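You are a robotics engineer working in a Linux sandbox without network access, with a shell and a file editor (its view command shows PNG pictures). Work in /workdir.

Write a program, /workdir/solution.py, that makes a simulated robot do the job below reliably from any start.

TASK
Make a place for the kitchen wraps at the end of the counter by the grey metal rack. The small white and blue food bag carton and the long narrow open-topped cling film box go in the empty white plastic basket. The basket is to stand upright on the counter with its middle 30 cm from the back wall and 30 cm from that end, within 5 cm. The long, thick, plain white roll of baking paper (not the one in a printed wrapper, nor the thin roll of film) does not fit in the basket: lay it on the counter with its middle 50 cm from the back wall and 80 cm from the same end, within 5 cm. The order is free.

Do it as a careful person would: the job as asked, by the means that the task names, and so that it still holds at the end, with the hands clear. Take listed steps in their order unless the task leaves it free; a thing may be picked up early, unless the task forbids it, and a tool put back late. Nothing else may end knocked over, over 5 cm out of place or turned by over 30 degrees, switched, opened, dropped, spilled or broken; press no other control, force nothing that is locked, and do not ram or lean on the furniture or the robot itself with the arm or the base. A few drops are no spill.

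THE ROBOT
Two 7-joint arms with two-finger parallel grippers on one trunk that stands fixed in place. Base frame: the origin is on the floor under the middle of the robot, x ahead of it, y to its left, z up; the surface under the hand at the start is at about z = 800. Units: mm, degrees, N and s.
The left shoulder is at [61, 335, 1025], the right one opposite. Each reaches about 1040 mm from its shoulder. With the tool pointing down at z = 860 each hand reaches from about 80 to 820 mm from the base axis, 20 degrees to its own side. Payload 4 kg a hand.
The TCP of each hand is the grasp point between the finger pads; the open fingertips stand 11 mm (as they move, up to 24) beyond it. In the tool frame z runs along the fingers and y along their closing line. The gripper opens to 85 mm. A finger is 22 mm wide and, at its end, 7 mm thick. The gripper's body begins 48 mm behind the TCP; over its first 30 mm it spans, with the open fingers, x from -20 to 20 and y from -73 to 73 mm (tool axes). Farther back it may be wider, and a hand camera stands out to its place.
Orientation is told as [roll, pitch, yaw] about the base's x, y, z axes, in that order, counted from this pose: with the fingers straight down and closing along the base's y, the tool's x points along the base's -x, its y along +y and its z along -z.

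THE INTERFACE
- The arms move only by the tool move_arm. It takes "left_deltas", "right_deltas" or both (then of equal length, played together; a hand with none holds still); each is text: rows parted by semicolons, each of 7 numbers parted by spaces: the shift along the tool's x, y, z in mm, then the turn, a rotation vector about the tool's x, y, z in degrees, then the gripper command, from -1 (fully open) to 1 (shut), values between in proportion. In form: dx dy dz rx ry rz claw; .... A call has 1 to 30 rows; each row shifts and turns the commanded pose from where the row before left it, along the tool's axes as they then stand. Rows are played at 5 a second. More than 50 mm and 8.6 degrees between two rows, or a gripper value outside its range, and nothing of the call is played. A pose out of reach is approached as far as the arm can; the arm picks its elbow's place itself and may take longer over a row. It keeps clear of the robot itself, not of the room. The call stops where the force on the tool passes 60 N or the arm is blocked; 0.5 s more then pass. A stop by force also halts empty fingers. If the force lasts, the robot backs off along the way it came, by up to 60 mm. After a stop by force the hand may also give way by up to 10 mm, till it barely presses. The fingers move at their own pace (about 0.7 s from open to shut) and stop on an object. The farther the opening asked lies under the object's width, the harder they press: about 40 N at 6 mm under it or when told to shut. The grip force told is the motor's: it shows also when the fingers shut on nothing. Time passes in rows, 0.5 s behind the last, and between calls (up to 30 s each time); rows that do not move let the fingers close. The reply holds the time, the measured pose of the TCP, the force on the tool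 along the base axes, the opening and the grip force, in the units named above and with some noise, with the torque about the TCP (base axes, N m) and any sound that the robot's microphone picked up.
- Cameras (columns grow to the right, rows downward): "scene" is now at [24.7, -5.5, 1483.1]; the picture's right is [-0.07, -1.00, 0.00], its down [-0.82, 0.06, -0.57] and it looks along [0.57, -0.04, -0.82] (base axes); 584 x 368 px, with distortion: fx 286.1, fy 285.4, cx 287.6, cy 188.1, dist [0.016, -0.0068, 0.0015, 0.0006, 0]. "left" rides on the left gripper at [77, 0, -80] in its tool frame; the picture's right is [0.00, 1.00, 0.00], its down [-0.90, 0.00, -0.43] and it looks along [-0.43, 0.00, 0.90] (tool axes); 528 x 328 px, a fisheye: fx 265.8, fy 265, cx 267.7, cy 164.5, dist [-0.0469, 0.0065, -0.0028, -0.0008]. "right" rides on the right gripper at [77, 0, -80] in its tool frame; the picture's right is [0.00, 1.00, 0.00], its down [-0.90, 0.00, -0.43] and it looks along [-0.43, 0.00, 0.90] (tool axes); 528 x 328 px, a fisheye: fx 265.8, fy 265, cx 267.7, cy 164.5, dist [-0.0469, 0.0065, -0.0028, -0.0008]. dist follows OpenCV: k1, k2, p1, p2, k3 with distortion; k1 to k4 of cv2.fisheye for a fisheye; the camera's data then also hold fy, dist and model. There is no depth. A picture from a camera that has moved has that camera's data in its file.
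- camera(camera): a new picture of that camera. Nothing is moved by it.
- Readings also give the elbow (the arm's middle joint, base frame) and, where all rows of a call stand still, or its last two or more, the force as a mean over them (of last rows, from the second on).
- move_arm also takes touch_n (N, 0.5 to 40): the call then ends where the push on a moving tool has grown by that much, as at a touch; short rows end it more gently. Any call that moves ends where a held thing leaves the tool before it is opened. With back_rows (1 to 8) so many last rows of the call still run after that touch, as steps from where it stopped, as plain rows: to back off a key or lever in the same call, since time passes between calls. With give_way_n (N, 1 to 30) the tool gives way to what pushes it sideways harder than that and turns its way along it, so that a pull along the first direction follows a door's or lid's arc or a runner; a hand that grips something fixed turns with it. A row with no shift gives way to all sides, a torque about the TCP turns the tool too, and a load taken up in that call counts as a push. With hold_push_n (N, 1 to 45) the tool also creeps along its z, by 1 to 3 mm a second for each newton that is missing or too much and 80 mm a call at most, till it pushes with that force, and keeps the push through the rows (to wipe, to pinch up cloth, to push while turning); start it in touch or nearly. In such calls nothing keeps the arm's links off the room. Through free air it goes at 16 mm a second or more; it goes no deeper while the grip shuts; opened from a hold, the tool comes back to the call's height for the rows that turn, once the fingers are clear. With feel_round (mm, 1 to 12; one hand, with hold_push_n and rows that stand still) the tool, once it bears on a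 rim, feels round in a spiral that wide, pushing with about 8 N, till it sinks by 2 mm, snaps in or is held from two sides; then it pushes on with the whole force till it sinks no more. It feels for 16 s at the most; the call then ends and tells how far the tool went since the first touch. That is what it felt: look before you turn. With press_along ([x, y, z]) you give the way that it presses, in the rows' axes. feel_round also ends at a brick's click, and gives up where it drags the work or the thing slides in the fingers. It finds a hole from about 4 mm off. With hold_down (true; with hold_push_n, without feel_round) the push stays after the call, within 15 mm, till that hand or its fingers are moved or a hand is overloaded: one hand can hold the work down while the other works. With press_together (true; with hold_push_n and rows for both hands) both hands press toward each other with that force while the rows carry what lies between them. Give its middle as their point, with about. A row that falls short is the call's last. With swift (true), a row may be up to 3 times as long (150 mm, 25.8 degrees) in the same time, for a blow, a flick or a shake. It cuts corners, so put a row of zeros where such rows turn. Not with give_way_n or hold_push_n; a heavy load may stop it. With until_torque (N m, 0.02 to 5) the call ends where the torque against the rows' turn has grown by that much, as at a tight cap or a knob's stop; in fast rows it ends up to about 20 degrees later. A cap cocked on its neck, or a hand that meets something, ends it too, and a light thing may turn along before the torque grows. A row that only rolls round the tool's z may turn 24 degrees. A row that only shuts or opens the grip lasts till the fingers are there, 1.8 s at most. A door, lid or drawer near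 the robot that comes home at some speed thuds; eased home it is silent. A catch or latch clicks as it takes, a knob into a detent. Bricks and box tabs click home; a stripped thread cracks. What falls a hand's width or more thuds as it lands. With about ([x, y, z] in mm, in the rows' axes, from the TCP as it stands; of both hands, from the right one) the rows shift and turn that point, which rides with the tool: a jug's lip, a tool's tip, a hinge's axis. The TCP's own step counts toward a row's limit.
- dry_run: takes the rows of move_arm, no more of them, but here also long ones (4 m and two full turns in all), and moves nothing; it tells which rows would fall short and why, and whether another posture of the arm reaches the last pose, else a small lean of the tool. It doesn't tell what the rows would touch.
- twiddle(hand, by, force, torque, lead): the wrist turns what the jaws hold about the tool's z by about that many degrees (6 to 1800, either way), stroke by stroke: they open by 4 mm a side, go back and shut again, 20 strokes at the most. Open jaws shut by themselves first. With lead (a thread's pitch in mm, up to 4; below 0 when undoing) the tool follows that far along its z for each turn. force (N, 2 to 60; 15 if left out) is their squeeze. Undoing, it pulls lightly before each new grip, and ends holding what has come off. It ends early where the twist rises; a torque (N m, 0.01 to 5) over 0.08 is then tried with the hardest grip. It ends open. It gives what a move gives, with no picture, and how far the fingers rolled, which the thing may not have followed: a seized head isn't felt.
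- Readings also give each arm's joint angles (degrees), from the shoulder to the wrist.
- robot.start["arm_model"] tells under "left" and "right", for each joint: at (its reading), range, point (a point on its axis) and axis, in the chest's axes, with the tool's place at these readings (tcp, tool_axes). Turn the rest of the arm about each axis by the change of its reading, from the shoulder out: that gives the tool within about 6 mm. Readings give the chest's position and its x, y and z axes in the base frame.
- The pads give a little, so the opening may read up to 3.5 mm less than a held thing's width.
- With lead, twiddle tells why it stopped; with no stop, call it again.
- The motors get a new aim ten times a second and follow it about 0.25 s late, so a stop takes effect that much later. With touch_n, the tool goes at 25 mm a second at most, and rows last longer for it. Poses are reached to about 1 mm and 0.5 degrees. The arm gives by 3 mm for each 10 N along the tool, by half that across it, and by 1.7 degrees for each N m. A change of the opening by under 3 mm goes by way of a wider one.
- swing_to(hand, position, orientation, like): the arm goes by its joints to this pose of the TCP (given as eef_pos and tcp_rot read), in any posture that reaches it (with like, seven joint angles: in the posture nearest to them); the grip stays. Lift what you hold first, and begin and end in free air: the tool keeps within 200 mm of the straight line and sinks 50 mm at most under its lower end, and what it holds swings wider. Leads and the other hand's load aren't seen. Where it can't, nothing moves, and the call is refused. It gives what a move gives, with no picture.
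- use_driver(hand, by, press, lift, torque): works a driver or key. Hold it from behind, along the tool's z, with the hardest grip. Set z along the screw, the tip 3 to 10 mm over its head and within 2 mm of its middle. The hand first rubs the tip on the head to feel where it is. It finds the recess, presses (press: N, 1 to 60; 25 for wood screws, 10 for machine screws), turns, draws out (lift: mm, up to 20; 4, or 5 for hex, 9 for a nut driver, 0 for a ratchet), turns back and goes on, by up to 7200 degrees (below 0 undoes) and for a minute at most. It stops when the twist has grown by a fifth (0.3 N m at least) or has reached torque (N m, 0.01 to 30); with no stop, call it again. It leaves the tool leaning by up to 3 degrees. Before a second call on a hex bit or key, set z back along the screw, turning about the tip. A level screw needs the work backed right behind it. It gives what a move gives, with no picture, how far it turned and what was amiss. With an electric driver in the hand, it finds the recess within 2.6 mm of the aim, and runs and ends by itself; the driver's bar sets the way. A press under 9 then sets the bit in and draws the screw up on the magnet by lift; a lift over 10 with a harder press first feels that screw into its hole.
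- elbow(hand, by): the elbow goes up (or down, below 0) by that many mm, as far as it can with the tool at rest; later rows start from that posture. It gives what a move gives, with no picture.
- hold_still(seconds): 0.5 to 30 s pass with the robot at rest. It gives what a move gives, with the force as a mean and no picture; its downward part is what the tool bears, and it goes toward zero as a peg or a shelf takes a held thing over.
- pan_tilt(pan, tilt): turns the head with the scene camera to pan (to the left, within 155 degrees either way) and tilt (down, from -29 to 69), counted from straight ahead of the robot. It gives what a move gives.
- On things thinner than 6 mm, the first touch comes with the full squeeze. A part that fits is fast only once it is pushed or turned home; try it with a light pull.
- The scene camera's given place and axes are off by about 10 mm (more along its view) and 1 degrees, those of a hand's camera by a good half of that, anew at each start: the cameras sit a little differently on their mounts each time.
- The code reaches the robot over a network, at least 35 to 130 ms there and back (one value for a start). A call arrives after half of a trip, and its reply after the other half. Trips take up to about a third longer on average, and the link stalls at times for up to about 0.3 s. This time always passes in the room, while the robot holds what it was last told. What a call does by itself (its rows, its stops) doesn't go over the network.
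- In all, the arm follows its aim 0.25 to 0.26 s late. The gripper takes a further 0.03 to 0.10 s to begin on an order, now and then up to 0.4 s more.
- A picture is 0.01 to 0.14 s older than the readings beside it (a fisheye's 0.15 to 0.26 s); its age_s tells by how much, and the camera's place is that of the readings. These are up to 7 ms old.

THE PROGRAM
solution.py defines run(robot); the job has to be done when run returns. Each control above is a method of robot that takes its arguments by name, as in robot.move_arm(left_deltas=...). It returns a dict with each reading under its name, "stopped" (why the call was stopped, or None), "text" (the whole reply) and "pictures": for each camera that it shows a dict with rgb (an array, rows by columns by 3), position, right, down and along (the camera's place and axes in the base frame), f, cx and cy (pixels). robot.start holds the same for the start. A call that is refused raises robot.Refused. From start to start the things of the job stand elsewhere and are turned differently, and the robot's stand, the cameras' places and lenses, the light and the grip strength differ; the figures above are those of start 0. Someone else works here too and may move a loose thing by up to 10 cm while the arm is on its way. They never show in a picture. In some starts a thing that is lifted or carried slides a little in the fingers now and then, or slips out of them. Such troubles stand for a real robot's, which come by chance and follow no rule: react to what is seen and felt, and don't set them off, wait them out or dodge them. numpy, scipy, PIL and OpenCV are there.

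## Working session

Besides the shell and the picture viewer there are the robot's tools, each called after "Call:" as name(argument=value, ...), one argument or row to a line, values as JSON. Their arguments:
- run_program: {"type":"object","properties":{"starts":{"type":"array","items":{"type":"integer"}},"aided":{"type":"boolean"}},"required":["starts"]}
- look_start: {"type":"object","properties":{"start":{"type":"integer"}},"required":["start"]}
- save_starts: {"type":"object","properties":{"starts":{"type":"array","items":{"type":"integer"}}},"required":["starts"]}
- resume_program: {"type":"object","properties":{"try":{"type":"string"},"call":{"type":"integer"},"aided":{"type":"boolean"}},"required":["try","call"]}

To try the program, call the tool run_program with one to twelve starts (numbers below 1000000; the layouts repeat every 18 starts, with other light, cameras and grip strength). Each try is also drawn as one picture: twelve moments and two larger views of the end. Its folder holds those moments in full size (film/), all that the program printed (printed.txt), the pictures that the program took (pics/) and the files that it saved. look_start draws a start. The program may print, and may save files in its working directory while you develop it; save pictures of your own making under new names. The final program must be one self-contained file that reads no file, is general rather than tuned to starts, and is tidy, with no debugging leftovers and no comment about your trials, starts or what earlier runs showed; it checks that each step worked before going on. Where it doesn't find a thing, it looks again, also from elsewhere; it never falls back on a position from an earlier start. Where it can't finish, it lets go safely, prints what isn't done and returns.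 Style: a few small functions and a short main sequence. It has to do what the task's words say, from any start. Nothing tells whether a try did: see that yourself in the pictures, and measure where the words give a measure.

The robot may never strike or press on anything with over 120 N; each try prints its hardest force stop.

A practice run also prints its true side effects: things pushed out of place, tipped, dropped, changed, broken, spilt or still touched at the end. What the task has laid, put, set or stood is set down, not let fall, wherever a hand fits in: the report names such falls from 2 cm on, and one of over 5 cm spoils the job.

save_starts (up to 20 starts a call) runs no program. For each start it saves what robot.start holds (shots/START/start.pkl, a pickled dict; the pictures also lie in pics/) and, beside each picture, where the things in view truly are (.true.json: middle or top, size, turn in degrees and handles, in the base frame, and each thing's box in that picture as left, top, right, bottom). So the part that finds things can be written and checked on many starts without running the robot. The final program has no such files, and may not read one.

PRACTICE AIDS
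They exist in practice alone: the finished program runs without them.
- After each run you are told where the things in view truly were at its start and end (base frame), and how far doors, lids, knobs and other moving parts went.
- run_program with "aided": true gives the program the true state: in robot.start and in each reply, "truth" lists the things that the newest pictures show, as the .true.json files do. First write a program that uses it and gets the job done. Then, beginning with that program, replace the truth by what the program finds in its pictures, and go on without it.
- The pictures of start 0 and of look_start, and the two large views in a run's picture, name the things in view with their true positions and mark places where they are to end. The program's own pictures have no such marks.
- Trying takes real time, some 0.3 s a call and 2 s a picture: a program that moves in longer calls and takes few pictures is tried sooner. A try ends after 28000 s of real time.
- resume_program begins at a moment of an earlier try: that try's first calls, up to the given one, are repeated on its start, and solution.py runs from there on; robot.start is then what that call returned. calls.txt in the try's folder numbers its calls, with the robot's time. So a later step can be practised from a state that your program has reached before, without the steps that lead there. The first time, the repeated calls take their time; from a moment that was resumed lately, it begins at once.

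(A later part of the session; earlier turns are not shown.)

View /workdir/dev/m0.png

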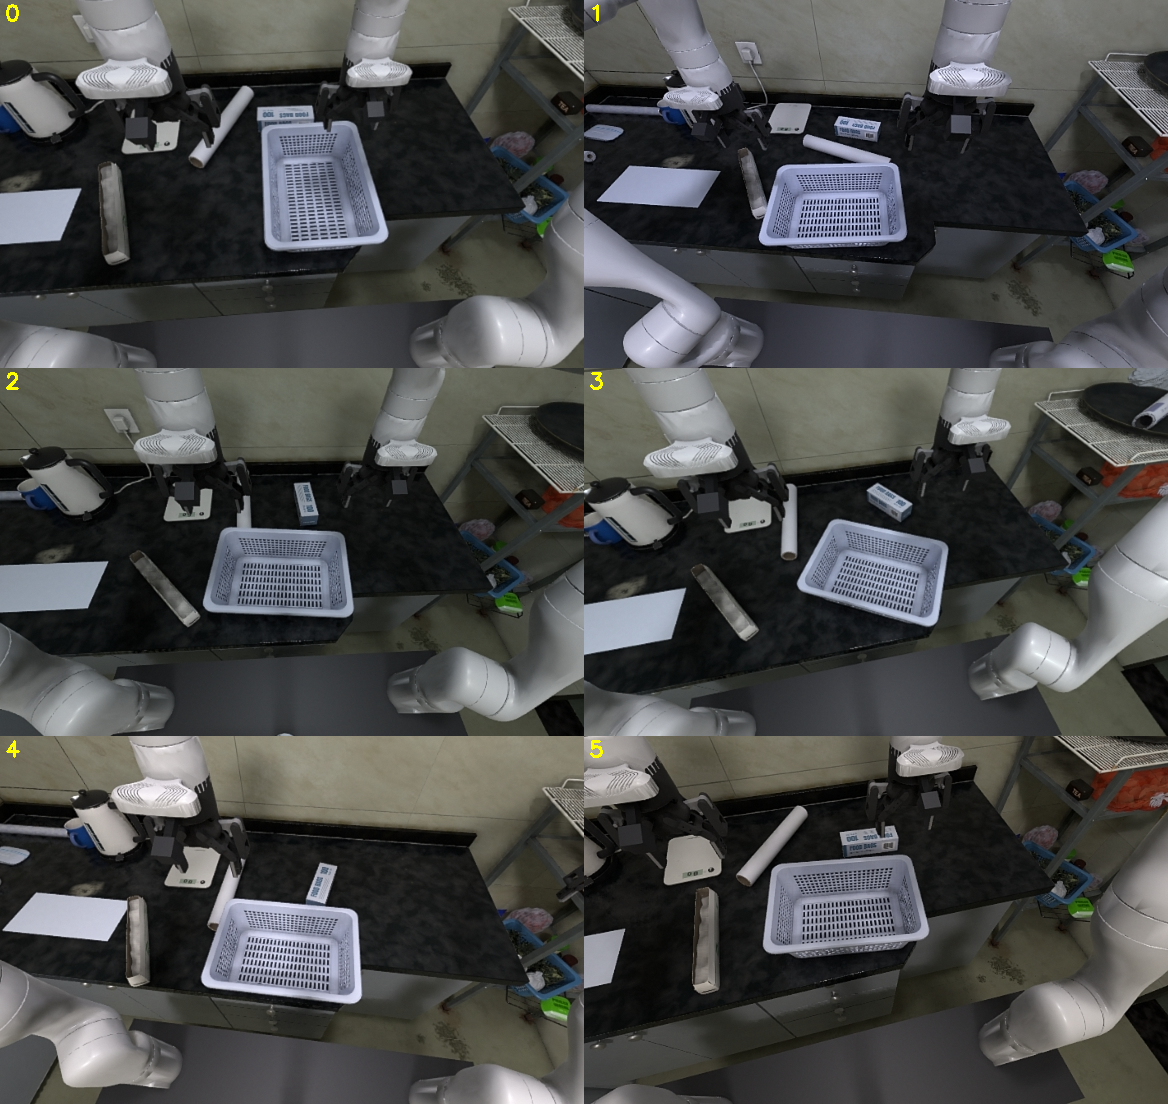

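View /workdir/dev/m1.png

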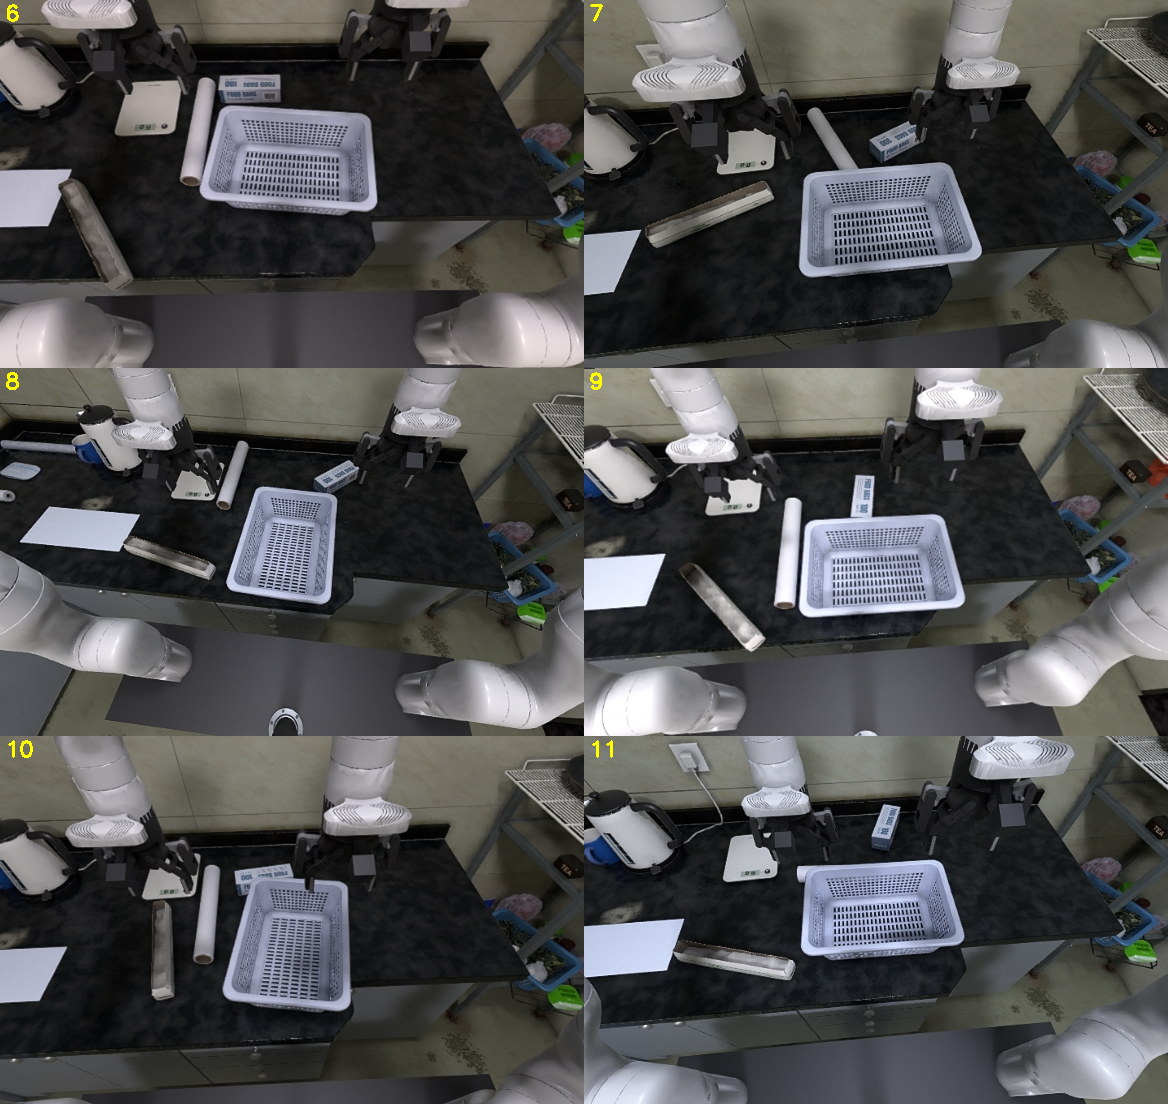

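View /workdir/dev/m2.png

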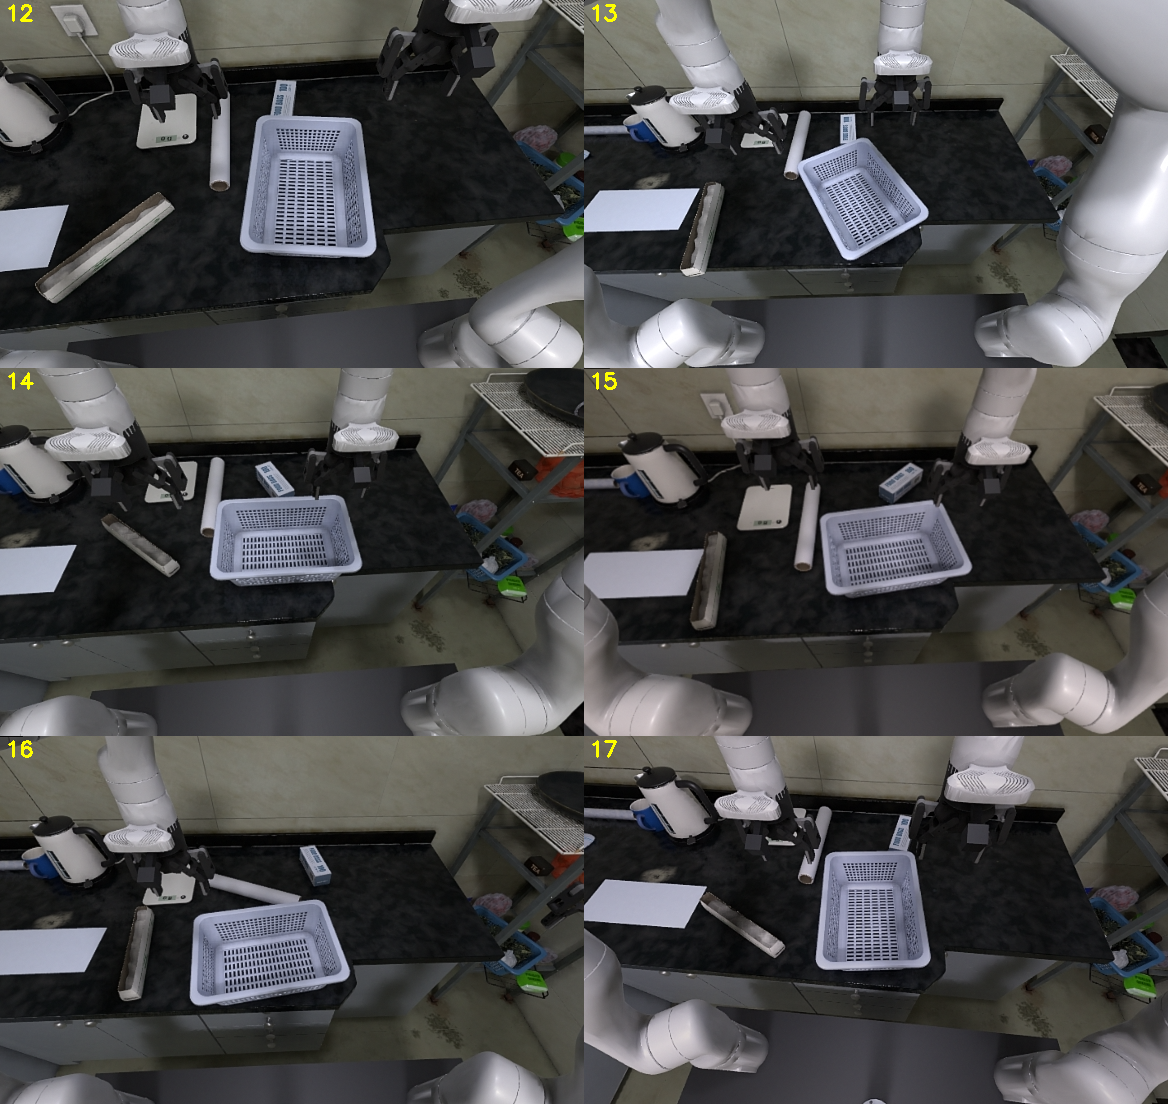

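```bash
cd /workdir; grep -ho '"name": "[a-z ]*", "centre": [^]]*], "size": [^]]*]' shots/*/pics/*.true.json | sed 's/"centre": [^]]*], //' | sort | uniq -c
cat > dev/lib0.py <<'E'
import numpy as np, cv2, pickle
from scipy.spatial.transform import Rotation as Rot
DOWN=np.diag([-1.,1.,-1.])
SH={'left':np.array([61.,335,1025]),'right':np.array([61.,-335,1025])}
SIDE={'left':1,'right':-1}
def ori(yaw,lean=(0,0)):
    # lean: degrees by which the fingers point toward base x, y
    return Rot.from_rotvec([lean[1],-lean[0],0],degrees=True).as_matrix()@Rot.from_euler('z',yaw,degrees=True).as_matrix()@DOWN
class Bot:
    def __init__(s,robot):
        s.r=robot; s.last=robot.start; s.claw={'left':-1,'right':-1}; s.log=[]
    def upd(s,r):
        s.last={**s.last,**r}; return r
    def pos(s,h): return np.array(s.last[h+'_eef_pos'],float)
    def R(s,h): return Rot.from_euler('xyz',s.last[h+'_tcp_rot'],degrees=True).as_matrix()@DOWN
    def az(s,h,p): d=np.array(p)-SH[h]; return np.degrees(np.arctan2(d[1],d[0]))
    def state(s,h):
        R=s.R(h); z=R[:,2]; n=np.hypot(*z[:2]); lean=z[:2]/max(n,1e-9)*np.degrees(np.arctan2(n,-z[2]))
        Y=ori(0,lean)@DOWN; M=Y.T@R@DOWN; yaw=np.degrees(np.arctan2(M[1,0],M[0,0]))
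        ref=s.az(h,s.pos(h))+180-SIDE[h]*s.last[h+'_joint angles'][6]
        return s.pos(h),ref+(yaw-ref+180)%360-180,lean
    def move(s,h,p=None,yaw=None,lean=None,claw=None,step=40,turn=7,say=True,**kw):
        p0,y0,l0=s.state(h)
        p=p0 if p is None else np.array(p,float); lean=l0 if lean is None else np.array(lean,float)
        if yaw is None: yaw=y0
        else: a=s.az(h,p); yaw=a+(yaw-a)%360
        if claw is not None: s.claw[h]=claw
        n=int(max(np.linalg.norm(p-p0)/step,np.hypot(yaw-y0,np.linalg.norm(lean-l0))/turn))+1
        P,R=p0,s.R(h); rows=[]
        for t in np.arange(1,n+1)/n:
            P1=p0+t*(p-p0); R1=ori(y0+t*(yaw-y0),l0+t*(lean-l0))
            rows.append(' '.join('%.3f'%v for v in [*(R.T@(P1-P)),*Rot.from_matrix(R.T@R1).as_rotvec(degrees=True),s.claw[h]])); P,R=P1,R1
        for i in range(0,n,30):
            r=s.upd(s.r.move_arm(**{h+'_deltas':';'.join(rows[i:i+30])},**kw))
            if r['stopped']: break
        if say: print('move',h,p.round(),round(yaw),lean.round(),'err',(s.pos(h)-p).round(1),'rot',r[h+'_tcp_rot'],'q',r[h+'_joint angles'],'el',r[h+'_elbow'],'F',r[h+'_contact_force'],'T',r[h+'_ft_torque'],'op',r[h+'_opening'],r[h+'_grasp_force'],'t',r['time_s'],r['stopped'])
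        return r
    def cam(s,c):
        r=s.upd(s.r.camera(camera=c)); s.log.append((c,r)); return r
    def truth(s,name):
        for t in s.last.get('truth',[]):
            if t['name']==name and 'centre' in t: return t
E
cat dev/lib0.py > solution.py; cat >> solution.py <<'E'
def run(robot):
    b=Bot(robot)
    print(robot.start['truth'])
    r=b.move('left',[300,600,1150],180); print(r['text'],r.keys(),r['pictures'].keys())
    b.move('right',[300,-560,1150],180)
    r=b.upd(robot.pan_tilt(pan=0,tilt=55)); print(r['text'],r['pictures'].keys())
    r=b.cam('scene'); print(r['text'],r.keys())
    for pan,tilt in [(-45,35),(45,35),(0,10)]:
        b.upd(robot.pan_tilt(pan=pan,tilt=tilt))
    b.move('right',[700,-450,1120],180,(25,0)); b.cam('right')
    b.move('right',[448,-108,1150],180,(25,0)); b.cam('right')
    b.move('right',[448,-250,980],180,(0,0)); b.cam('right')
    b.move('right',[448,-380,880],270,(0,40)); b.cam('right')
    b.move('right',[448,-380,1050],180,(25,0))
    b.move('right',[740,-47,960],180,(25,0)); b.cam('right')
    b.move('right',[300,-560,1150],180,(0,0))
    b.move('left',[441,444,1000],199,(0,0)); b.cam('left')
    b.move('left',[441,444,920],109,(0,0)); b.cam('left')
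    b.move('left',[700,160,1000],155,(15,0)); b.cam('left')
    b.move('left',[300,600,1150],180,(0,0))
    print(robot.dry_run(left_deltas='0 0 0 0 0 0 -1; 800 0 200 0 0 0 -1'))
E
```

```text
     54 "name": "cling film box", "size": [312.0, 48.0, 48.0]
      3 "name": "dark tea box", "size": [46.0, 75.0, 40.0]
     54 "name": "food bag carton", "size": [184.0, 64.0, 53.0]
     54 "name": "unwrapped baking paper roll", "size": [360.0, 51.0, 51.0]
     54 "name": "white basket", "size": [385.0, 275.0, 115.0]
```

Call:
run_program(
  starts=[0],
  aided=true,
)

```text
start 0: the program ran to its end; ended at 56 s after 27 calls; force stops 0; side effects: none; picture: runs/003_start0/film.png
truly, at the start (base frame, mm): food bag carton middle [759.0, -47.0, 826.0], turned 89.0 degrees; white basket top [448.0, -108.0, 804.0], turned 0.0 degrees; cling film box middle [441.0, 444.0, 824.0], turned 19.0 degrees; white basket middle [448.0, -108.0, 857.0], turned 0.0 degrees; counter end top [680.0, -450.0, 800.0], turned -90.0 degrees; unwrapped baking paper roll middle [751.0, 160.0, 825.0], turned -25.0 degrees; black counter top [610.0, 440.0, 800.0], turned -90.0 degrees
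truly, at the end (base frame, mm): food bag carton middle [759.0, -47.0, 826.0], turned 89.0 degrees; white basket top [448.0, -108.0, 804.0], turned 0.0 degrees; cling film box middle [441.0, 444.0, 824.0], turned 19.0 degrees; white basket middle [448.0, -108.0, 857.0], turned 0.0 degrees; counter end top [680.0, -450.0, 800.0], turned -90.0 degrees; unwrapped baking paper roll middle [751.0, 160.0, 825.0], turned -25.0 degrees; large folded baking paper sheet middle [447.0, 750.0, 800.0], its own corners [[368.0, 570.0, 800.0], [368.0, 570.0, 800.0], [367.0, 930.0, 800.0], [367.0, 930.0, 800.0]], 52% lying open
truly, parts that move: carton flap turns from 0 (shut) to 170 (open) degrees: 0 at the start, 0 to 0 on the way, 0 at the end; top drawer slides from 0 (shut) to 595 (open) mm: 0 at the start, 0 to 0 on the way, 0 at the end; kitchen scale tare button slides from 0 (shut) to 2 (open) mm: -0 at the start, -0 to -0 on the way, -0 at the end; kettle switch turns from 0 (shut) to 14 (open) degrees: 0 at the start, 0 to 0 on the way, 0 at the end
t 42.4 None
move left [ 441.  444. 1000.] 199 [0. 0.] err [-1.1  2.7  1.5] rot [0.1, 0.2, -161.2] q [-9.9, 14.5, 9.5, 98.2, -2.7, 67.3, 1.3] el [167.4, 352.1, 1431.9] F [0.1, -0.4, -1.0] T [-0.03, 0.03, 0.01] op 85.1 0.1 t 45.2 None
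move left [441. 444. 920.] 109 [0. 0.] err [ 0.6 -0.8 -0.3] rot [0.2, -0.3, 108.9] q [-22.5, 21.0, -7.9, 106.2, 3.9, 53.3, 83.8] el [195.6, 389.9, 1419.0] F [-0.6, 0.1, 0.3] T [-0.03, -0.01, 0.01] op 85.1 0.1 t 48.5 None
move left [ 700.  160. 1000.] 155 [15.  0.] err [-0.4  0.3 -0.1] rot [-6.4, 13.6, 154.7] q [17.7, 40.5, 2.1, 57.9, 3.1, 67.2, 7.4] el [322.6, 252.2, 1346.6] F [0.9, 1.0, 0.0] T [-0.05, 0.06, 0.0] op 85.1 0.0 t 51.3 None
move left [ 300.  600. 1150.] 180 [0. 0.] err [ 2.8 -0.9 -0.8] rot [0.1, 0.2, 179.5] q [-29.1, 6.3, 22.4, 81.2, -2.6, 92.9, 51.7] el [97.9, 358.0, 1444.6] F [0.4, 0.5, 0.8] T [0.0, 0.01, -0.01] op 85.1 0.1 t 56.0 None
{'stopped': None, 'text': 'left hand would fall short: row 2 (row 2: joint 4, 6 at its end (1 is at the shoulder); short by 467.0 mm and 0.0 degrees; no clear posture reaches the last pose from here)', 'left hand would fall short': 'row 2 (row 2: joint 4, 6 at its end (1 is at the shoulder); short by 467.0 mm and 0.0 degrees; no clear posture reaches the last pose from here)', 'truth': [{'name': 'food bag carton', 'centre': [759.0, -47.0, 826.0], 'size': [184.0, 64.0, 53.0], 'yaw': 89.0, 'tilt': 0, 'foot_top_z': [800.0, 853.0]}, {'name': 'white basket', 'top': [448.0, -108.0, 804.0], 'size': [300.0, 190.0], 'yaw': 0.0}, {'name': 'cling film box', 'centre': [441.0, 444.0, 824.0], 'size': [312.0, 48.0, 48.0], 'yaw': 19.0, 'tilt': 0, 'foot_top_z': [800.0, 848.0]}, {'name': 'white basket', 'centre': [448.0, -108.0, 857.0], 'size': [385.0, 275.0, 115.0], 'yaw': 0.0, 'tilt': 0, 'foot_top_z': [800.0, 915.0]}, {'name': 'counter end', 'top': [680.0, -450.0, 800.0], 'size': [440.0, 540.0], 'yaw': -90.0}, {'name': 'unwrapped baking paper roll', 'centre': [751.0, 160.0, 825.0], 'size': [360.0, 51.0, 51.0], 'yaw': -25.0, 'tilt': 0, 'foot_top_z':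 [800.0, 851.0]}, {'name': 'black counter', 'top': [610.0, 440.0, 800.0], 'size': [1240.0, 710.0], 'yaw': -90.0}, {'name': 'large folded baking paper sheet', 'centre': [447.0, 750.0, 800.0], 'corners': [[533.0, 570.0, 800.0], [532.0, 930.0, 800.0], [367.0, 930.0, 800.0], [368.0, 570.0, 800.0]], 'top_z': 801.0, 'own_corners': [[368.0, 570.0, 800.0], [368.0, 570.0, 800.0], [367.0, 930.0, 800.0], [367.0, 930.0, 800.0]], 'lies_open': 0.52}], 'pictures': {}}
```

```bash
cd /workdir/runs/003_start0; ls . pics; cut -c1-260 printed.txt | sed -n '2,70p'; cut -c1-100 calls.txt | head -12
```

```text
.:
calls.txt
film
film.png
pics
printed.txt
solution.py

pics:
000_left.json
000_left.png
000_right.json
000_right.png
000_scene.json
000_scene.png
006_scene.json
006_scene.png
012_right.json
012_right.png
015_right.json
015_right.png
017_right.json
017_right.png
020_right.json
020_right.png
024_right.json
024_right.png
028_left.json
028_left.png
031_left.json
031_left.png
033_left.json
033_left.png
move left [ 300.  600. 1150.] 180 [0. 0.] err [ 0.6 -0.2 -2.7] rot [0.2, -0.2, -179.9] q [-31.3, 6.5, 20.1, 81.3, -2.2, 92.9, 51.0] el [102.9, 359.1, 1443.7] F [-0.4, -0.7, 0.5] T [0.02, 0.0, 0.02] op 85.1 0.0 t 5.8 None
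time_s: 5.8
left_eef_pos: [300.6, 599.8, 1147.3]
left_tcp_rot: [0.2, -0.2, -179.9]
left_contact_force: [-0.4, -0.7, 0.5]
left_ft_torque: [0.02, 0.0, 0.02]
left_opening: 85.1
left_grasp_force: 0.0
left_joint angles: [-31.3, 6.5, 20.1, 81.3, -2.2, 92.9, 51.0]
left_elbow: [102.9, 359.1, 1443.7]
right_eef_pos: [431.4, -159.9, 1098.2]
right_tcp_rot: [0.1, -0.1, 0.0]
right_contact_force: [1.1, 0.2, -0.7]
right_ft_torque: [0.04, 0.02, 0.01]
right_opening: 85.1
right_grasp_force: 0.1
right_joint angles: [-8.0, 18.2, -45.8, 80.8, 13.0, 86.3, 142.8]
right_elbow: [187.7, -354.4, 1424.2]
left joints allow a turn about the tool's z of: [120.0, -230.0]
chest position: [-0.0, -0.0, 1024.9]
chest axes: [[1.0, 0.0, 0.0], [0.0, 1.0, 0.0], [0.0, 0.0, 1.0]]
head pan, tilt: [-3.9, 54.9] dict_keys(['stopped', 'text', 'time_s', 'left_eef_pos', 'left_tcp_rot', 'left_contact_force', 'left_ft_torque', 'left_opening', 'left_grasp_force', 'left_joint angles', 'left_elbow', 'right_eef_pos', 'right_tcp_rot', 'right_contact
move right [ 300. -560. 1150.] 180 [0. 0.] err [-1.   0.8 -0.8] rot [-0.4, 0.2, -179.9] q [-47.1, 2.5, -2.9, 85.1, -0.3, 92.6, 44.3] el [67.7, -348.4, 1445.9] F [0.7, -0.7, 0.4] T [0.0, 0.01, -0.02] op 85.1 0.0 t 11.6 None
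time_s: 12.8
left_eef_pos: [300.5, 599.4, 1147.4]
left_tcp_rot: [0.1, -0.1, 180.0]
left_contact_force: [0.2, -0.3, 0.2]
left_ft_torque: [0.02, 0.0, -0.01]
left_opening: 85.1
left_grasp_force: 0.1
left_joint angles: [-31.2, 6.3, 20.0, 81.4, -2.1, 92.8, 51.1]
left_elbow: [99.3, 361.4, 1442.6]
right_eef_pos: [299.1, -559.4, 1149.5]
right_tcp_rot: [-0.2, 0.2, -179.7]
right_contact_force: [-1.0, 0.3, -0.3]
right_ft_torque: [-0.02, 0.0, -0.05]
right_opening: 85.1
right_grasp_force: 0.0
right_joint angles: [-47.0, 2.5, -2.9, 85.0, -0.2, 92.5, 44.4]
right_elbow: [67.7, -348.4, 1445.9]
chest position: [-0.0, -0.0, 1024.9]
chest axes: [[1.0, 0.0, 0.0], [0.0, 1.0, 0.0], [0.0, 0.0, 1.0]]
head pan, tilt: [0.1, 54.9] dict_keys([])
taken dict_keys(['stopped', 'text', 'taken', 'truth', 'pictures'])
move right [ 700. -450. 1120.] 180 [25.  0.] err [ 2.5 -1.9 -1.7] rot [0.3, 24.7, -179.8] q [-20.0, 31.2, -13.3, 57.0, 3.2, 68.1, 9.6] el [260.5, -407.1, 1386.4] F [0.1, 0.8, -0.6] T [-0.03, 0.02, 0.01] op 85.1 0.1 t 21.3 None
move right [ 448. -108. 1150.] 180 [25.  0.] err [ 1.1  1.3 -0.9] rot [-0.1, 25.3, 179.6] q [17.4, 4.8, -25.8, 88.5, 20.3, 69.2, -47.4] el [92.6, -326.4, 1447.6] F [0.2, -0.6, -0.5] T [0.05, -0.04, 0.0] op 85.1 0.0 t 24.5 None
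move right [ 448. -250.  980.] 180 [0. 0.] err [-2.6  0.6  0.9] rot [0.1, -0.2, -179.9] q [-3.6, 16.9, -19.8, 100.2, 6.3, 64.2, -18.0] el [180.8, -342.6, 1428.8] F [-0.2, 0.1, -0.2] T [-0.03, -0.01, 0.01] op 85.1 0.0 t 26.6 None
move right [ 448. -380.  880.] 270 [ 0. 40.] err [1.8 0.2 0.3] rot [0.0, 40.0, -90.0] q [-61.1, 47.9, -46.4, 100.6, -5.1, 58.6, 114.4] el [201.5, -603.7, 1309.8] F [0.1, 1.2, 0.6] T [-0.07, -0.02, 0.04] op 85.1 0.1 t 30.4 None
move right [ 448. -380. 1050.] 180 [25.  0.] err [-1.2 -0.9 -0.8] rot [0.1, 25.2, -180.0] q [-48.9, -4.4, -34.2, 115.0, -11.9, 44.6, 20.9] el [32.3, -309.1, 1444.1] F [-0.4, 0.5, 1.5] T [-0.04, 0.02, 0.01] op 85.1 0.0 t 34.1 None
move right [740. -47. 960.] 180 [25.  0.] err [0.5 0.8 0.4] rot [0.1, 24.8, -180.0] q [17.0, 50.5, -26.2, 53.4, 37.5, 61.0, -44.0] el [367.8, -243.2, 1293.8] F [-1.1, 1.0, -0.2] T [-0.01, 0.01, 0.0] op 85.1 0.0 t 37.3 None
move right [ 300. -560. 1150.] 180 [0. 0.] err [ 1.4 -2.5 -1.4] rot [-0.4, -0.1, -179.8] q [-61.0, 3.8, -18.0, 84.0, 0.9, 92.8, 43.3] el [70.8, -354.6, 1443.7] F [-0.6, 0.2, 0.2] T [0.03, -0.04, 0.02] op 85.1 0.1 t 42.4 None
move left [ 441.  444. 1000.] 199 [0. 0.] err [-1.1  2.7  1.5] rot [0.1, 0.2, -161.2] q [-9.9, 14.5, 9.5, 98.2, -2.7, 67.3, 1.3] el [167.4, 352.1, 1431.9] F [0.1, -0.4, -1.0] T [-0.03, 0.03, 0.01] op 85.1 0.1 t 45.2 None
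move left [441. 444. 920.] 109 [0. 0.] err [ 0.6 -0.8 -0.3] rot [0.2, -0.3, 108.9] q [-22.5, 21.0, -7.9, 106.2, 3.9, 53.3, 83.8] el [195.6, 389.9, 1419.0] F [-0.6, 0.1, 0.3] T [-0.03, -0.01, 0.01] op 85.1 0.1 t 48.5 None
move left [ 700.  160. 1000.] 155 [15.  0.] err [-0.4  0.3 -0.1] rot [-6.4, 13.6, 154.7] q [17.7, 40.5, 2.1, 57.9, 3.1, 67.2, 7.4] el [322.6, 252.2, 1346.6] F [0.9, 1.0, 0.0] T [-0.05, 0.06, 0.0] op 85.1 0.0 t 51.3 None
move left [ 300.  600. 1150.] 180 [0. 0.] err [ 2.8 -0.9 -0.8] rot [0.1, 0.2, 179.5] q [-29.1, 6.3, 22.4, 81.2, -2.6, 92.9, 51.7] el [97.9, 358.0, 1444.6] F [0.4, 0.5, 0.8] T [0.0, 0.01, -0.01] op 85.1 0.1 t 56.0 None
{'stopped': None, 'text': 'left hand would fall short: row 2 (row 2: joint 4, 6 at its end (1 is at the shoulder); short by 467.0 mm and 0.0 degrees; no clear posture reaches the last pose from here)', 'left hand would fall short': 'row 2 (row 2: joint 4, 6 at
1 5.8 s move_arm
2 11.6 s move_arm
3 12.8 s pan_tilt
4 12.9 s camera
5 14.6 s pan_tilt
6 16.7 s pan_tilt
7 18.3 s pan_tilt
8 21.3 s move_arm
9 21.4 s camera
10 24.5 s move_arm
11 24.6 s camera
12 26.6 s move_arm
```

View /workdir/runs/003_start0/film.png

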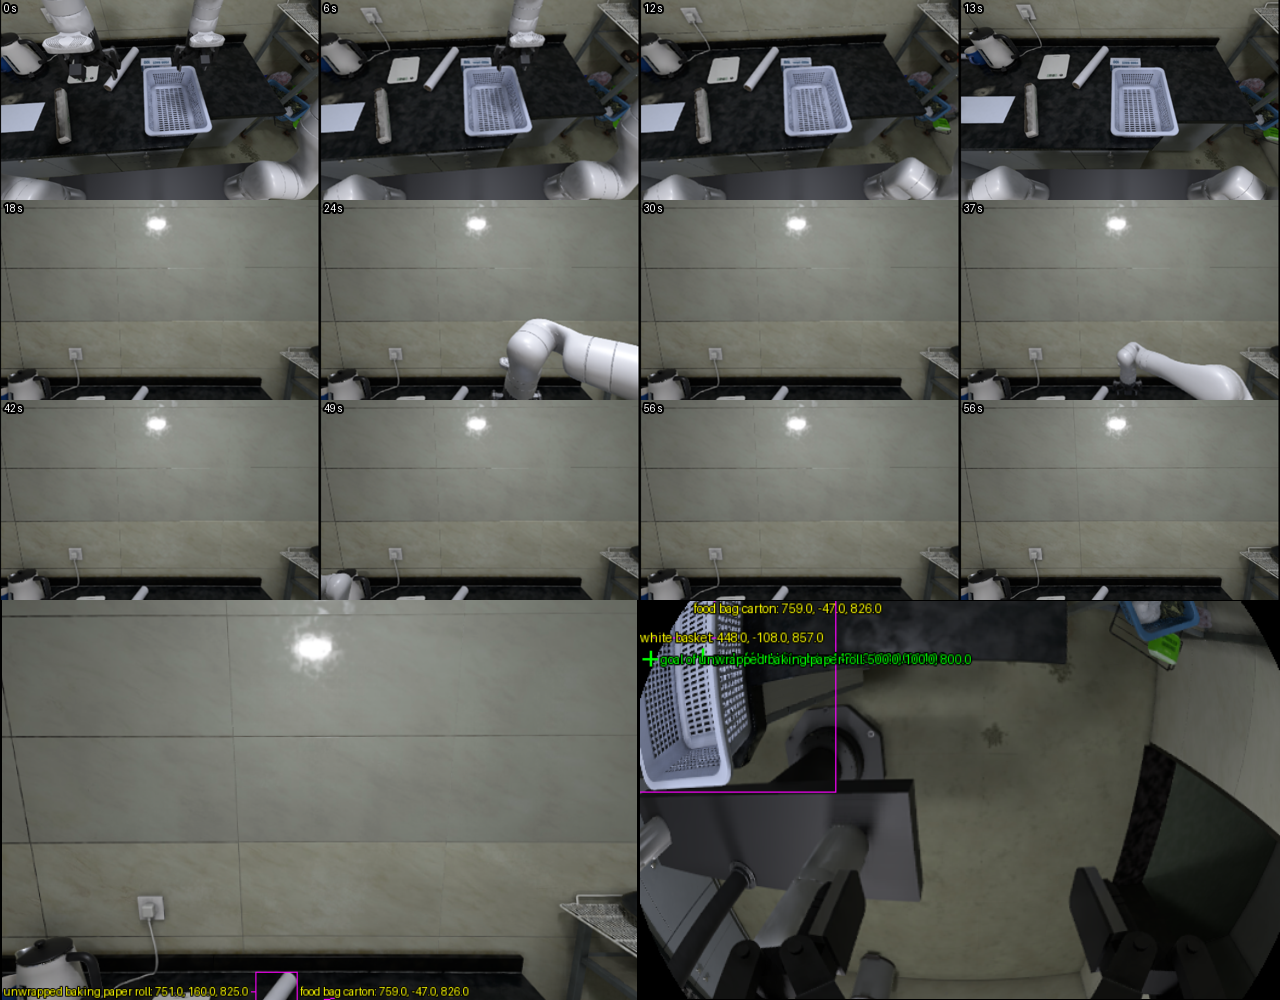

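```bash
cd /workdir; cat > dev/mont.py <<'E'
import sys,cv2,numpy as np,os
out,cols,scale=sys.argv[1],int(sys.argv[2]),float(sys.argv[3])
ims=[]
for f in sys.argv[4:]:
    im=cv2.imread(f); im=cv2.resize(im,(int(528*scale),int(328*scale)),interpolation=cv2.INTER_CUBIC if scale>1 else cv2.INTER_AREA); cv2.putText(im,os.path.basename(f)[:-4],(4,14),0,0.45,(0,255,255),1); ims.append(im)
while len(ims)%cols: ims.append(ims[0]*0)
cv2.imwrite(out,np.vstack([np.hstack(ims[i:i+cols]) for i in range(0,len(ims),cols)]))
E
cd runs/003_start0/pics; python3 /workdir/dev/mont.py /workdir/dev/a.png 2 1.3 012_right.png 015_right.png 017_right.png 020_right.png 024_right.png 028_left.png 031_left.png 033_left.png
```

```text
(no output)
```

View /workdir/dev/a.png

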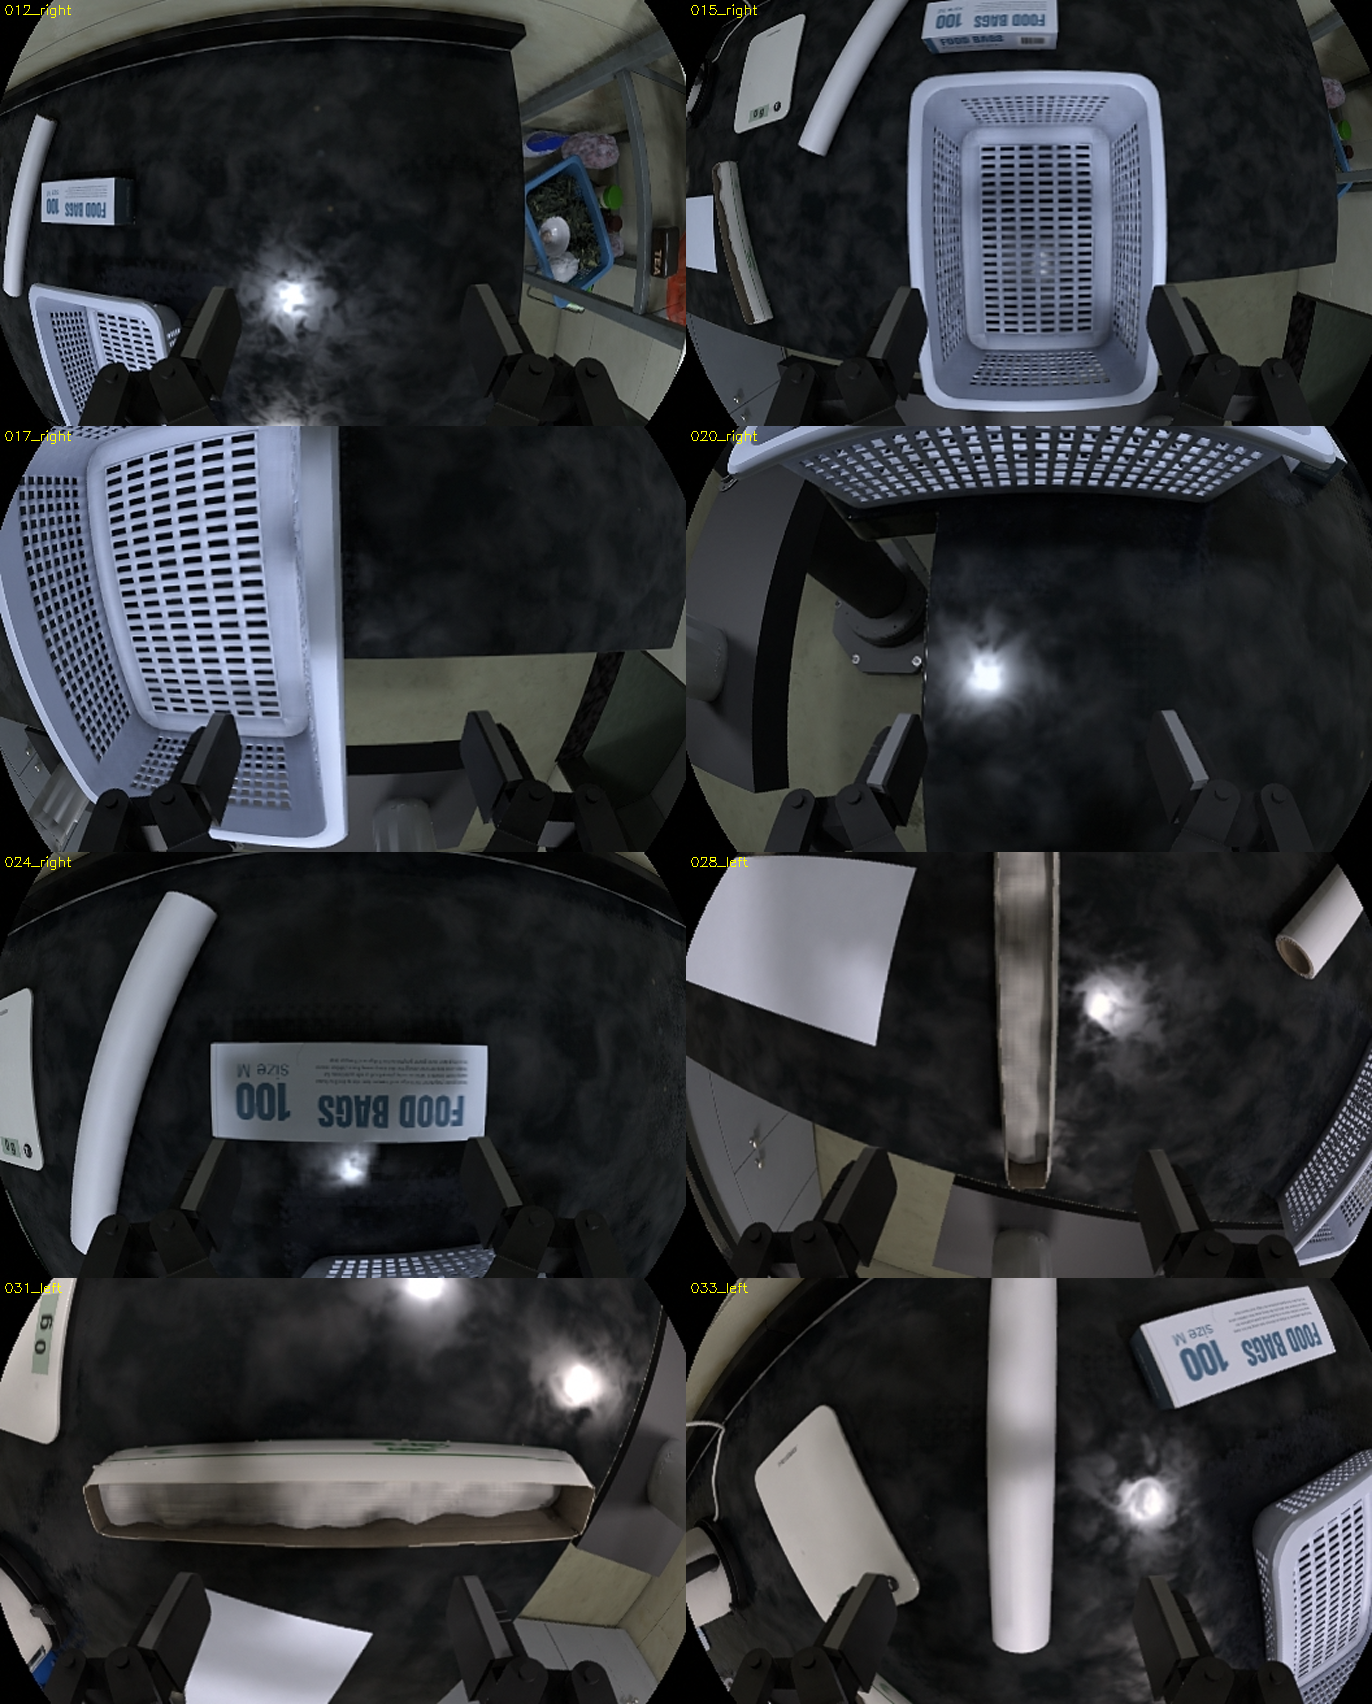

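```bash
cd /workdir; cat dev/lib0.py > solution.py; cat >> solution.py <<'E'
def weigh(b,h):
    r=b.upd(b.r.hold_still(seconds=1.5)); print('  weigh',r[h+'_contact_force'],r[h+'_ft_torque'],r[h+'_opening'])
def tr(b,*names):
    for n in names: t=b.truth(n); print('  TRUE',n,t and (t['centre'],t['yaw'],t['tilt'],t['foot_top_z']))
C,K,B,R='cling film box','food bag carton','white basket','unwrapped baking paper roll'
def run(robot):
    b=Bot(robot)
    b.move('right',[300,-560,1150],180)
    h='left'
    b.move(h,[441,444,1000],199); weigh(b,h)
    b.move(h,[441,444,832]); b.move(h,claw=1); weigh(b,h); tr(b,C); b.cam(h)
    b.move(h,[441,444,980]); weigh(b,h); tr(b,C)
    b.move(h,[448,-70,980],180); tr(b,C); b.cam(h); b.cam('scene')
    b.move(h,[448,-70,860],180)
    r=b.move(h,[448,-70,825],touch_n=4); print(r['text']); tr(b,C,B)
    b.move(h,claw=-0.45); weigh(b,h); tr(b,C,B); b.cam(h)
    b.move(h,[448,-70,1000]); tr(b,C,B)
    b.move(h,[300,600,1150])
    h='right'
    b.move(h,[759,-47,1000],269,(0,25)); weigh(b,h)
    b.move(h,[759,-47,836]); b.move(h,claw=1); weigh(b,h); tr(b,K)
    b.move(h,[740,-47,990]); weigh(b,h); tr(b,K)
    b.move(h,[448,-143,990],180,(25,0)); tr(b,K)
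    b.move(h,[448,-143,870]); b.move(h,[448,-143,825],touch_n=4); tr(b,K,C,B)
    b.move(h,claw=-0.75); weigh(b,h); tr(b,K,C,B); b.cam(h)
    b.move(h,[448,-143,1000]); tr(b,K,C,B)
    b.move(h,[448,-108,1150]); b.cam(h)
    b.move(h,[448,-236,960],180,(0,0),claw=-0.3)
    b.move(h,[448,-236,900],touch_n=5); b.move(h,claw=1); weigh(b,h); tr(b,B); b.cam(h)
    b.move(h,[448,-236,920],step=10); weigh(b,h); tr(b,B)
    b.move(h,[448,-236,960],step=10); weigh(b,h); tr(b,B); b.cam('scene')
    b.move(h,[448,-236,1000],step=10); weigh(b,h); tr(b,B); b.cam('scene')
    b.move(h,[700,-528,1000],step=20); weigh(b,h); tr(b,B)
    b.move(h,[700,-528,900],step=10); weigh(b,h); tr(b,B)
    b.move(h,claw=-0.3); b.move(h,[700,-528,1000]); tr(b,K,C,B)
E
```

```text
(no output)
```

Call:
run_program(
  starts=[0],
  aided=true,
)

```text
start 0: the program ran to its end; ended at 103 s after 54 calls; force stops 0; side effects: carton broken; picture: runs/004_start0/film.png
truly, at the start (base frame, mm): food bag carton middle [759.0, -47.0, 826.0], turned 89.0 degrees; white basket top [448.0, -108.0, 804.0], turned 0.0 degrees; cling film box middle [441.0, 444.0, 824.0], turned 19.0 degrees; white basket middle [448.0, -108.0, 857.0], turned 0.0 degrees; counter end top [680.0, -450.0, 800.0], turned -90.0 degrees; unwrapped baking paper roll middle [751.0, 160.0, 825.0], turned -25.0 degrees; black counter top [610.0, 440.0, 800.0], turned -90.0 degrees
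truly, at the end (base frame, mm): food bag carton middle [698.0, -428.0, 830.0], turned 1.0 degrees; white basket top [700.0, -407.0, 804.0], turned 0.0 degrees; cling film box middle [700.0, -370.0, 832.0], turned 0.0 degrees; white basket middle [700.0, -407.0, 857.0], turned 0.0 degrees; counter end top [680.0, -450.0, 800.0], turned -90.0 degrees; unwrapped baking paper roll middle [751.0, 160.0, 825.0], turned -25.0 degrees; black counter top [610.0, 440.0, 800.0], turned -90.0 degrees; carton flap middle [791.0, -426.0, 828.0], turned to 0.0 degrees (shut 0.0, open 170.0); dark tea box middle [678.0, -918.0, 905.0], turned -86.0 degrees; large folded baking paper sheet middle [447.0, 750.0, 800.0], its own corners [[368.0, 570.0, 800.0], [368.0, 570.0, 800.0], [367.0, 930.0, 800.0], [367.0, 930.0, 800.0]], 52% lying open
truly, parts that move: kitchen scale tare button slides from 0 (shut) to 2 (open) mm: -0 at the start, -0 to -0 on the way, -0 at the end; kettle switch turns from 0 (shut) to 14 (open) degrees: 0 at the start, 0 to 0 on the way, 0 at the end; right wide cupboard door turns from 0 (shut) to 108 (open) degrees: 0 at the start, 0 to 0 on the way, 0 at the end; carton flap turns from 0 (shut) to 170 (open) degrees: 0 at the start, 0 to 0 on the way, 0 at the end; second drawer slides from 0 (shut) to 595 (open) mm: 0 at the start, 0 to 0 on the way, 0 at the end; front dust tab turns from 0 (shut) to 150 (open) degrees: 0 at the start, 0 to 0 on the way, 0 at the end; rear dust tab turns from 0 (shut) to 150 (open) degrees: 0 at the start, 0 to 0 on the way, 0 at the end
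.02, 0.11] 22.6
  TRUE white basket ([450.0, -110.0, 858.0], 0.0, 1, [800.0, 917.0])
move right [ 448. -236.  920.] 180 [-0.  2.] err [-0.7  1.7  0.7] rot [-2.1, 0.0, 179.8] q [23.7, 20.4, 15.4, 107.2, -9.2, 53.1, -4.0] el [199.8, -274.9, 1417.3] F [0.2, 2.0, 2.8] T [1.23, -0.08, 0.06] op 21.6 35.3 t 79.3 None
  weigh [-0.5, 2.4, 2.1] [1.22, -0.04, 0.04] 21.6
  TRUE white basket ([450.0, -113.0, 868.0], 0.0, 6, [796.0, 939.0])
move right [ 448. -236.  960.] 180 [0. 2.] err [ 1.8 -0.2 -1.6] rot [0.8, -0.2, 179.7] q [26.5, 18.2, 16.6, 102.3, -5.0, 60.6, -8.6] el [183.9, -276.9, 1425.8] F [0.9, -0.6, -4.0] T [-0.37, 0.14, -0.02] op 19.6 33.3 t 82.8 None
  weigh [-0.6, -0.4, -3.3] [-0.24, -0.17, 0.12] 19.1
  TRUE white basket ([452.0, -128.0, 885.0], 0.0, 17, [790.0, 980.0])
move right [ 448. -236. 1000.] 180 [-0.  0.] err [-1.4  0.6 -0.7] rot [0.4, -0.1, 179.7] q [26.6, 15.1, 16.4, 98.3, -4.1, 67.4, -9.5] el [162.2, -285.0, 1429.2] F [0.7, -0.7, -5.1] T [-0.54, 0.01, 0.0] op 18.8 34.4 t 86.7 None
  weigh [-1.0, -0.2, -4.8] [-0.56, -0.01, 0.03] 18.8
  TRUE white basket ([449.0, -131.0, 922.0], 0.0, 19, [823.0, 1021.0])
move right [ 700. -528. 1000.] 180 [-0. -0.] err [ 0.6 -0.3 -0.5] rot [0.3, 0.1, 179.4] q [-14.0, 59.7, 23.3, 17.4, -20.4, 103.9, 20.4] el [413.6, -426.4, 1233.1] F [0.3, -0.4, -4.3] T [-0.53, 0.02, 0.01] op 18.8 34.0 t 93.6 None
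  weigh [1.2, -1.2, -5.1] [-0.55, 0.02, -0.01] 18.8
  TRUE white basket ([703.0, -424.0, 923.0], 0.0, 20, [821.0, 1024.0])
move right [ 700. -528.  900.] 180 [ 0. -0.] err [-1.8  0.1  5.8] rot [-3.3, 0.3, 179.8] q [-13.3, 58.9, 19.8, 37.3, -20.0, 86.7, 25.2] el [411.2, -419.1, 1240.0] F [-0.1, -3.0, 7.6] T [1.58, 0.19, 0.1] op 21.7 32.9 t 98.5 None
  weigh [-0.5, -3.3, 6.0] [1.4, -0.07, -0.04] 21.7
  TRUE white basket ([700.0, -406.0, 864.0], 0.0, 4, [798.0, 930.0])
move right [ 698. -528.  906.] 180 [0. 3.] err [ 0.6  0.6 -6. ] rot [0.3, 0.1, 179.9] q [-10.7, 58.2, 21.4, 40.1, -17.9, 83.7, 24.2] el [410.1, -403.0, 1244.8] F [0.0, 0.1, -0.4] T [0.02, 0.01, -0.01] op 55.3 0.1 t 101.8 None
move right [ 700. -528. 1000.] 180 [ 0. -0.] err [ 1.7 -0.9  0.4] rot [0.3, 0.2, 179.9] q [-14.5, 60.2, 20.6, 16.0, -18.2, 104.5, 20.2] el [412.9, -426.9, 1233.1] F [0.4, 0.5, -0.1] T [0.03, 0.0, -0.03] op 55.3 0.0 t 103.1 None
  TRUE food bag carton ([698.0, -428.0, 830.0], 1.0, 0, [804.0, 857.0])
  TRUE cling film box ([700.0, -370.0, 832.0], 0.0, 0, [808.0, 856.0])
  TRUE white basket ([700.0, -407.0, 857.0], 0.0, 0, [800.0, 915.0])
```

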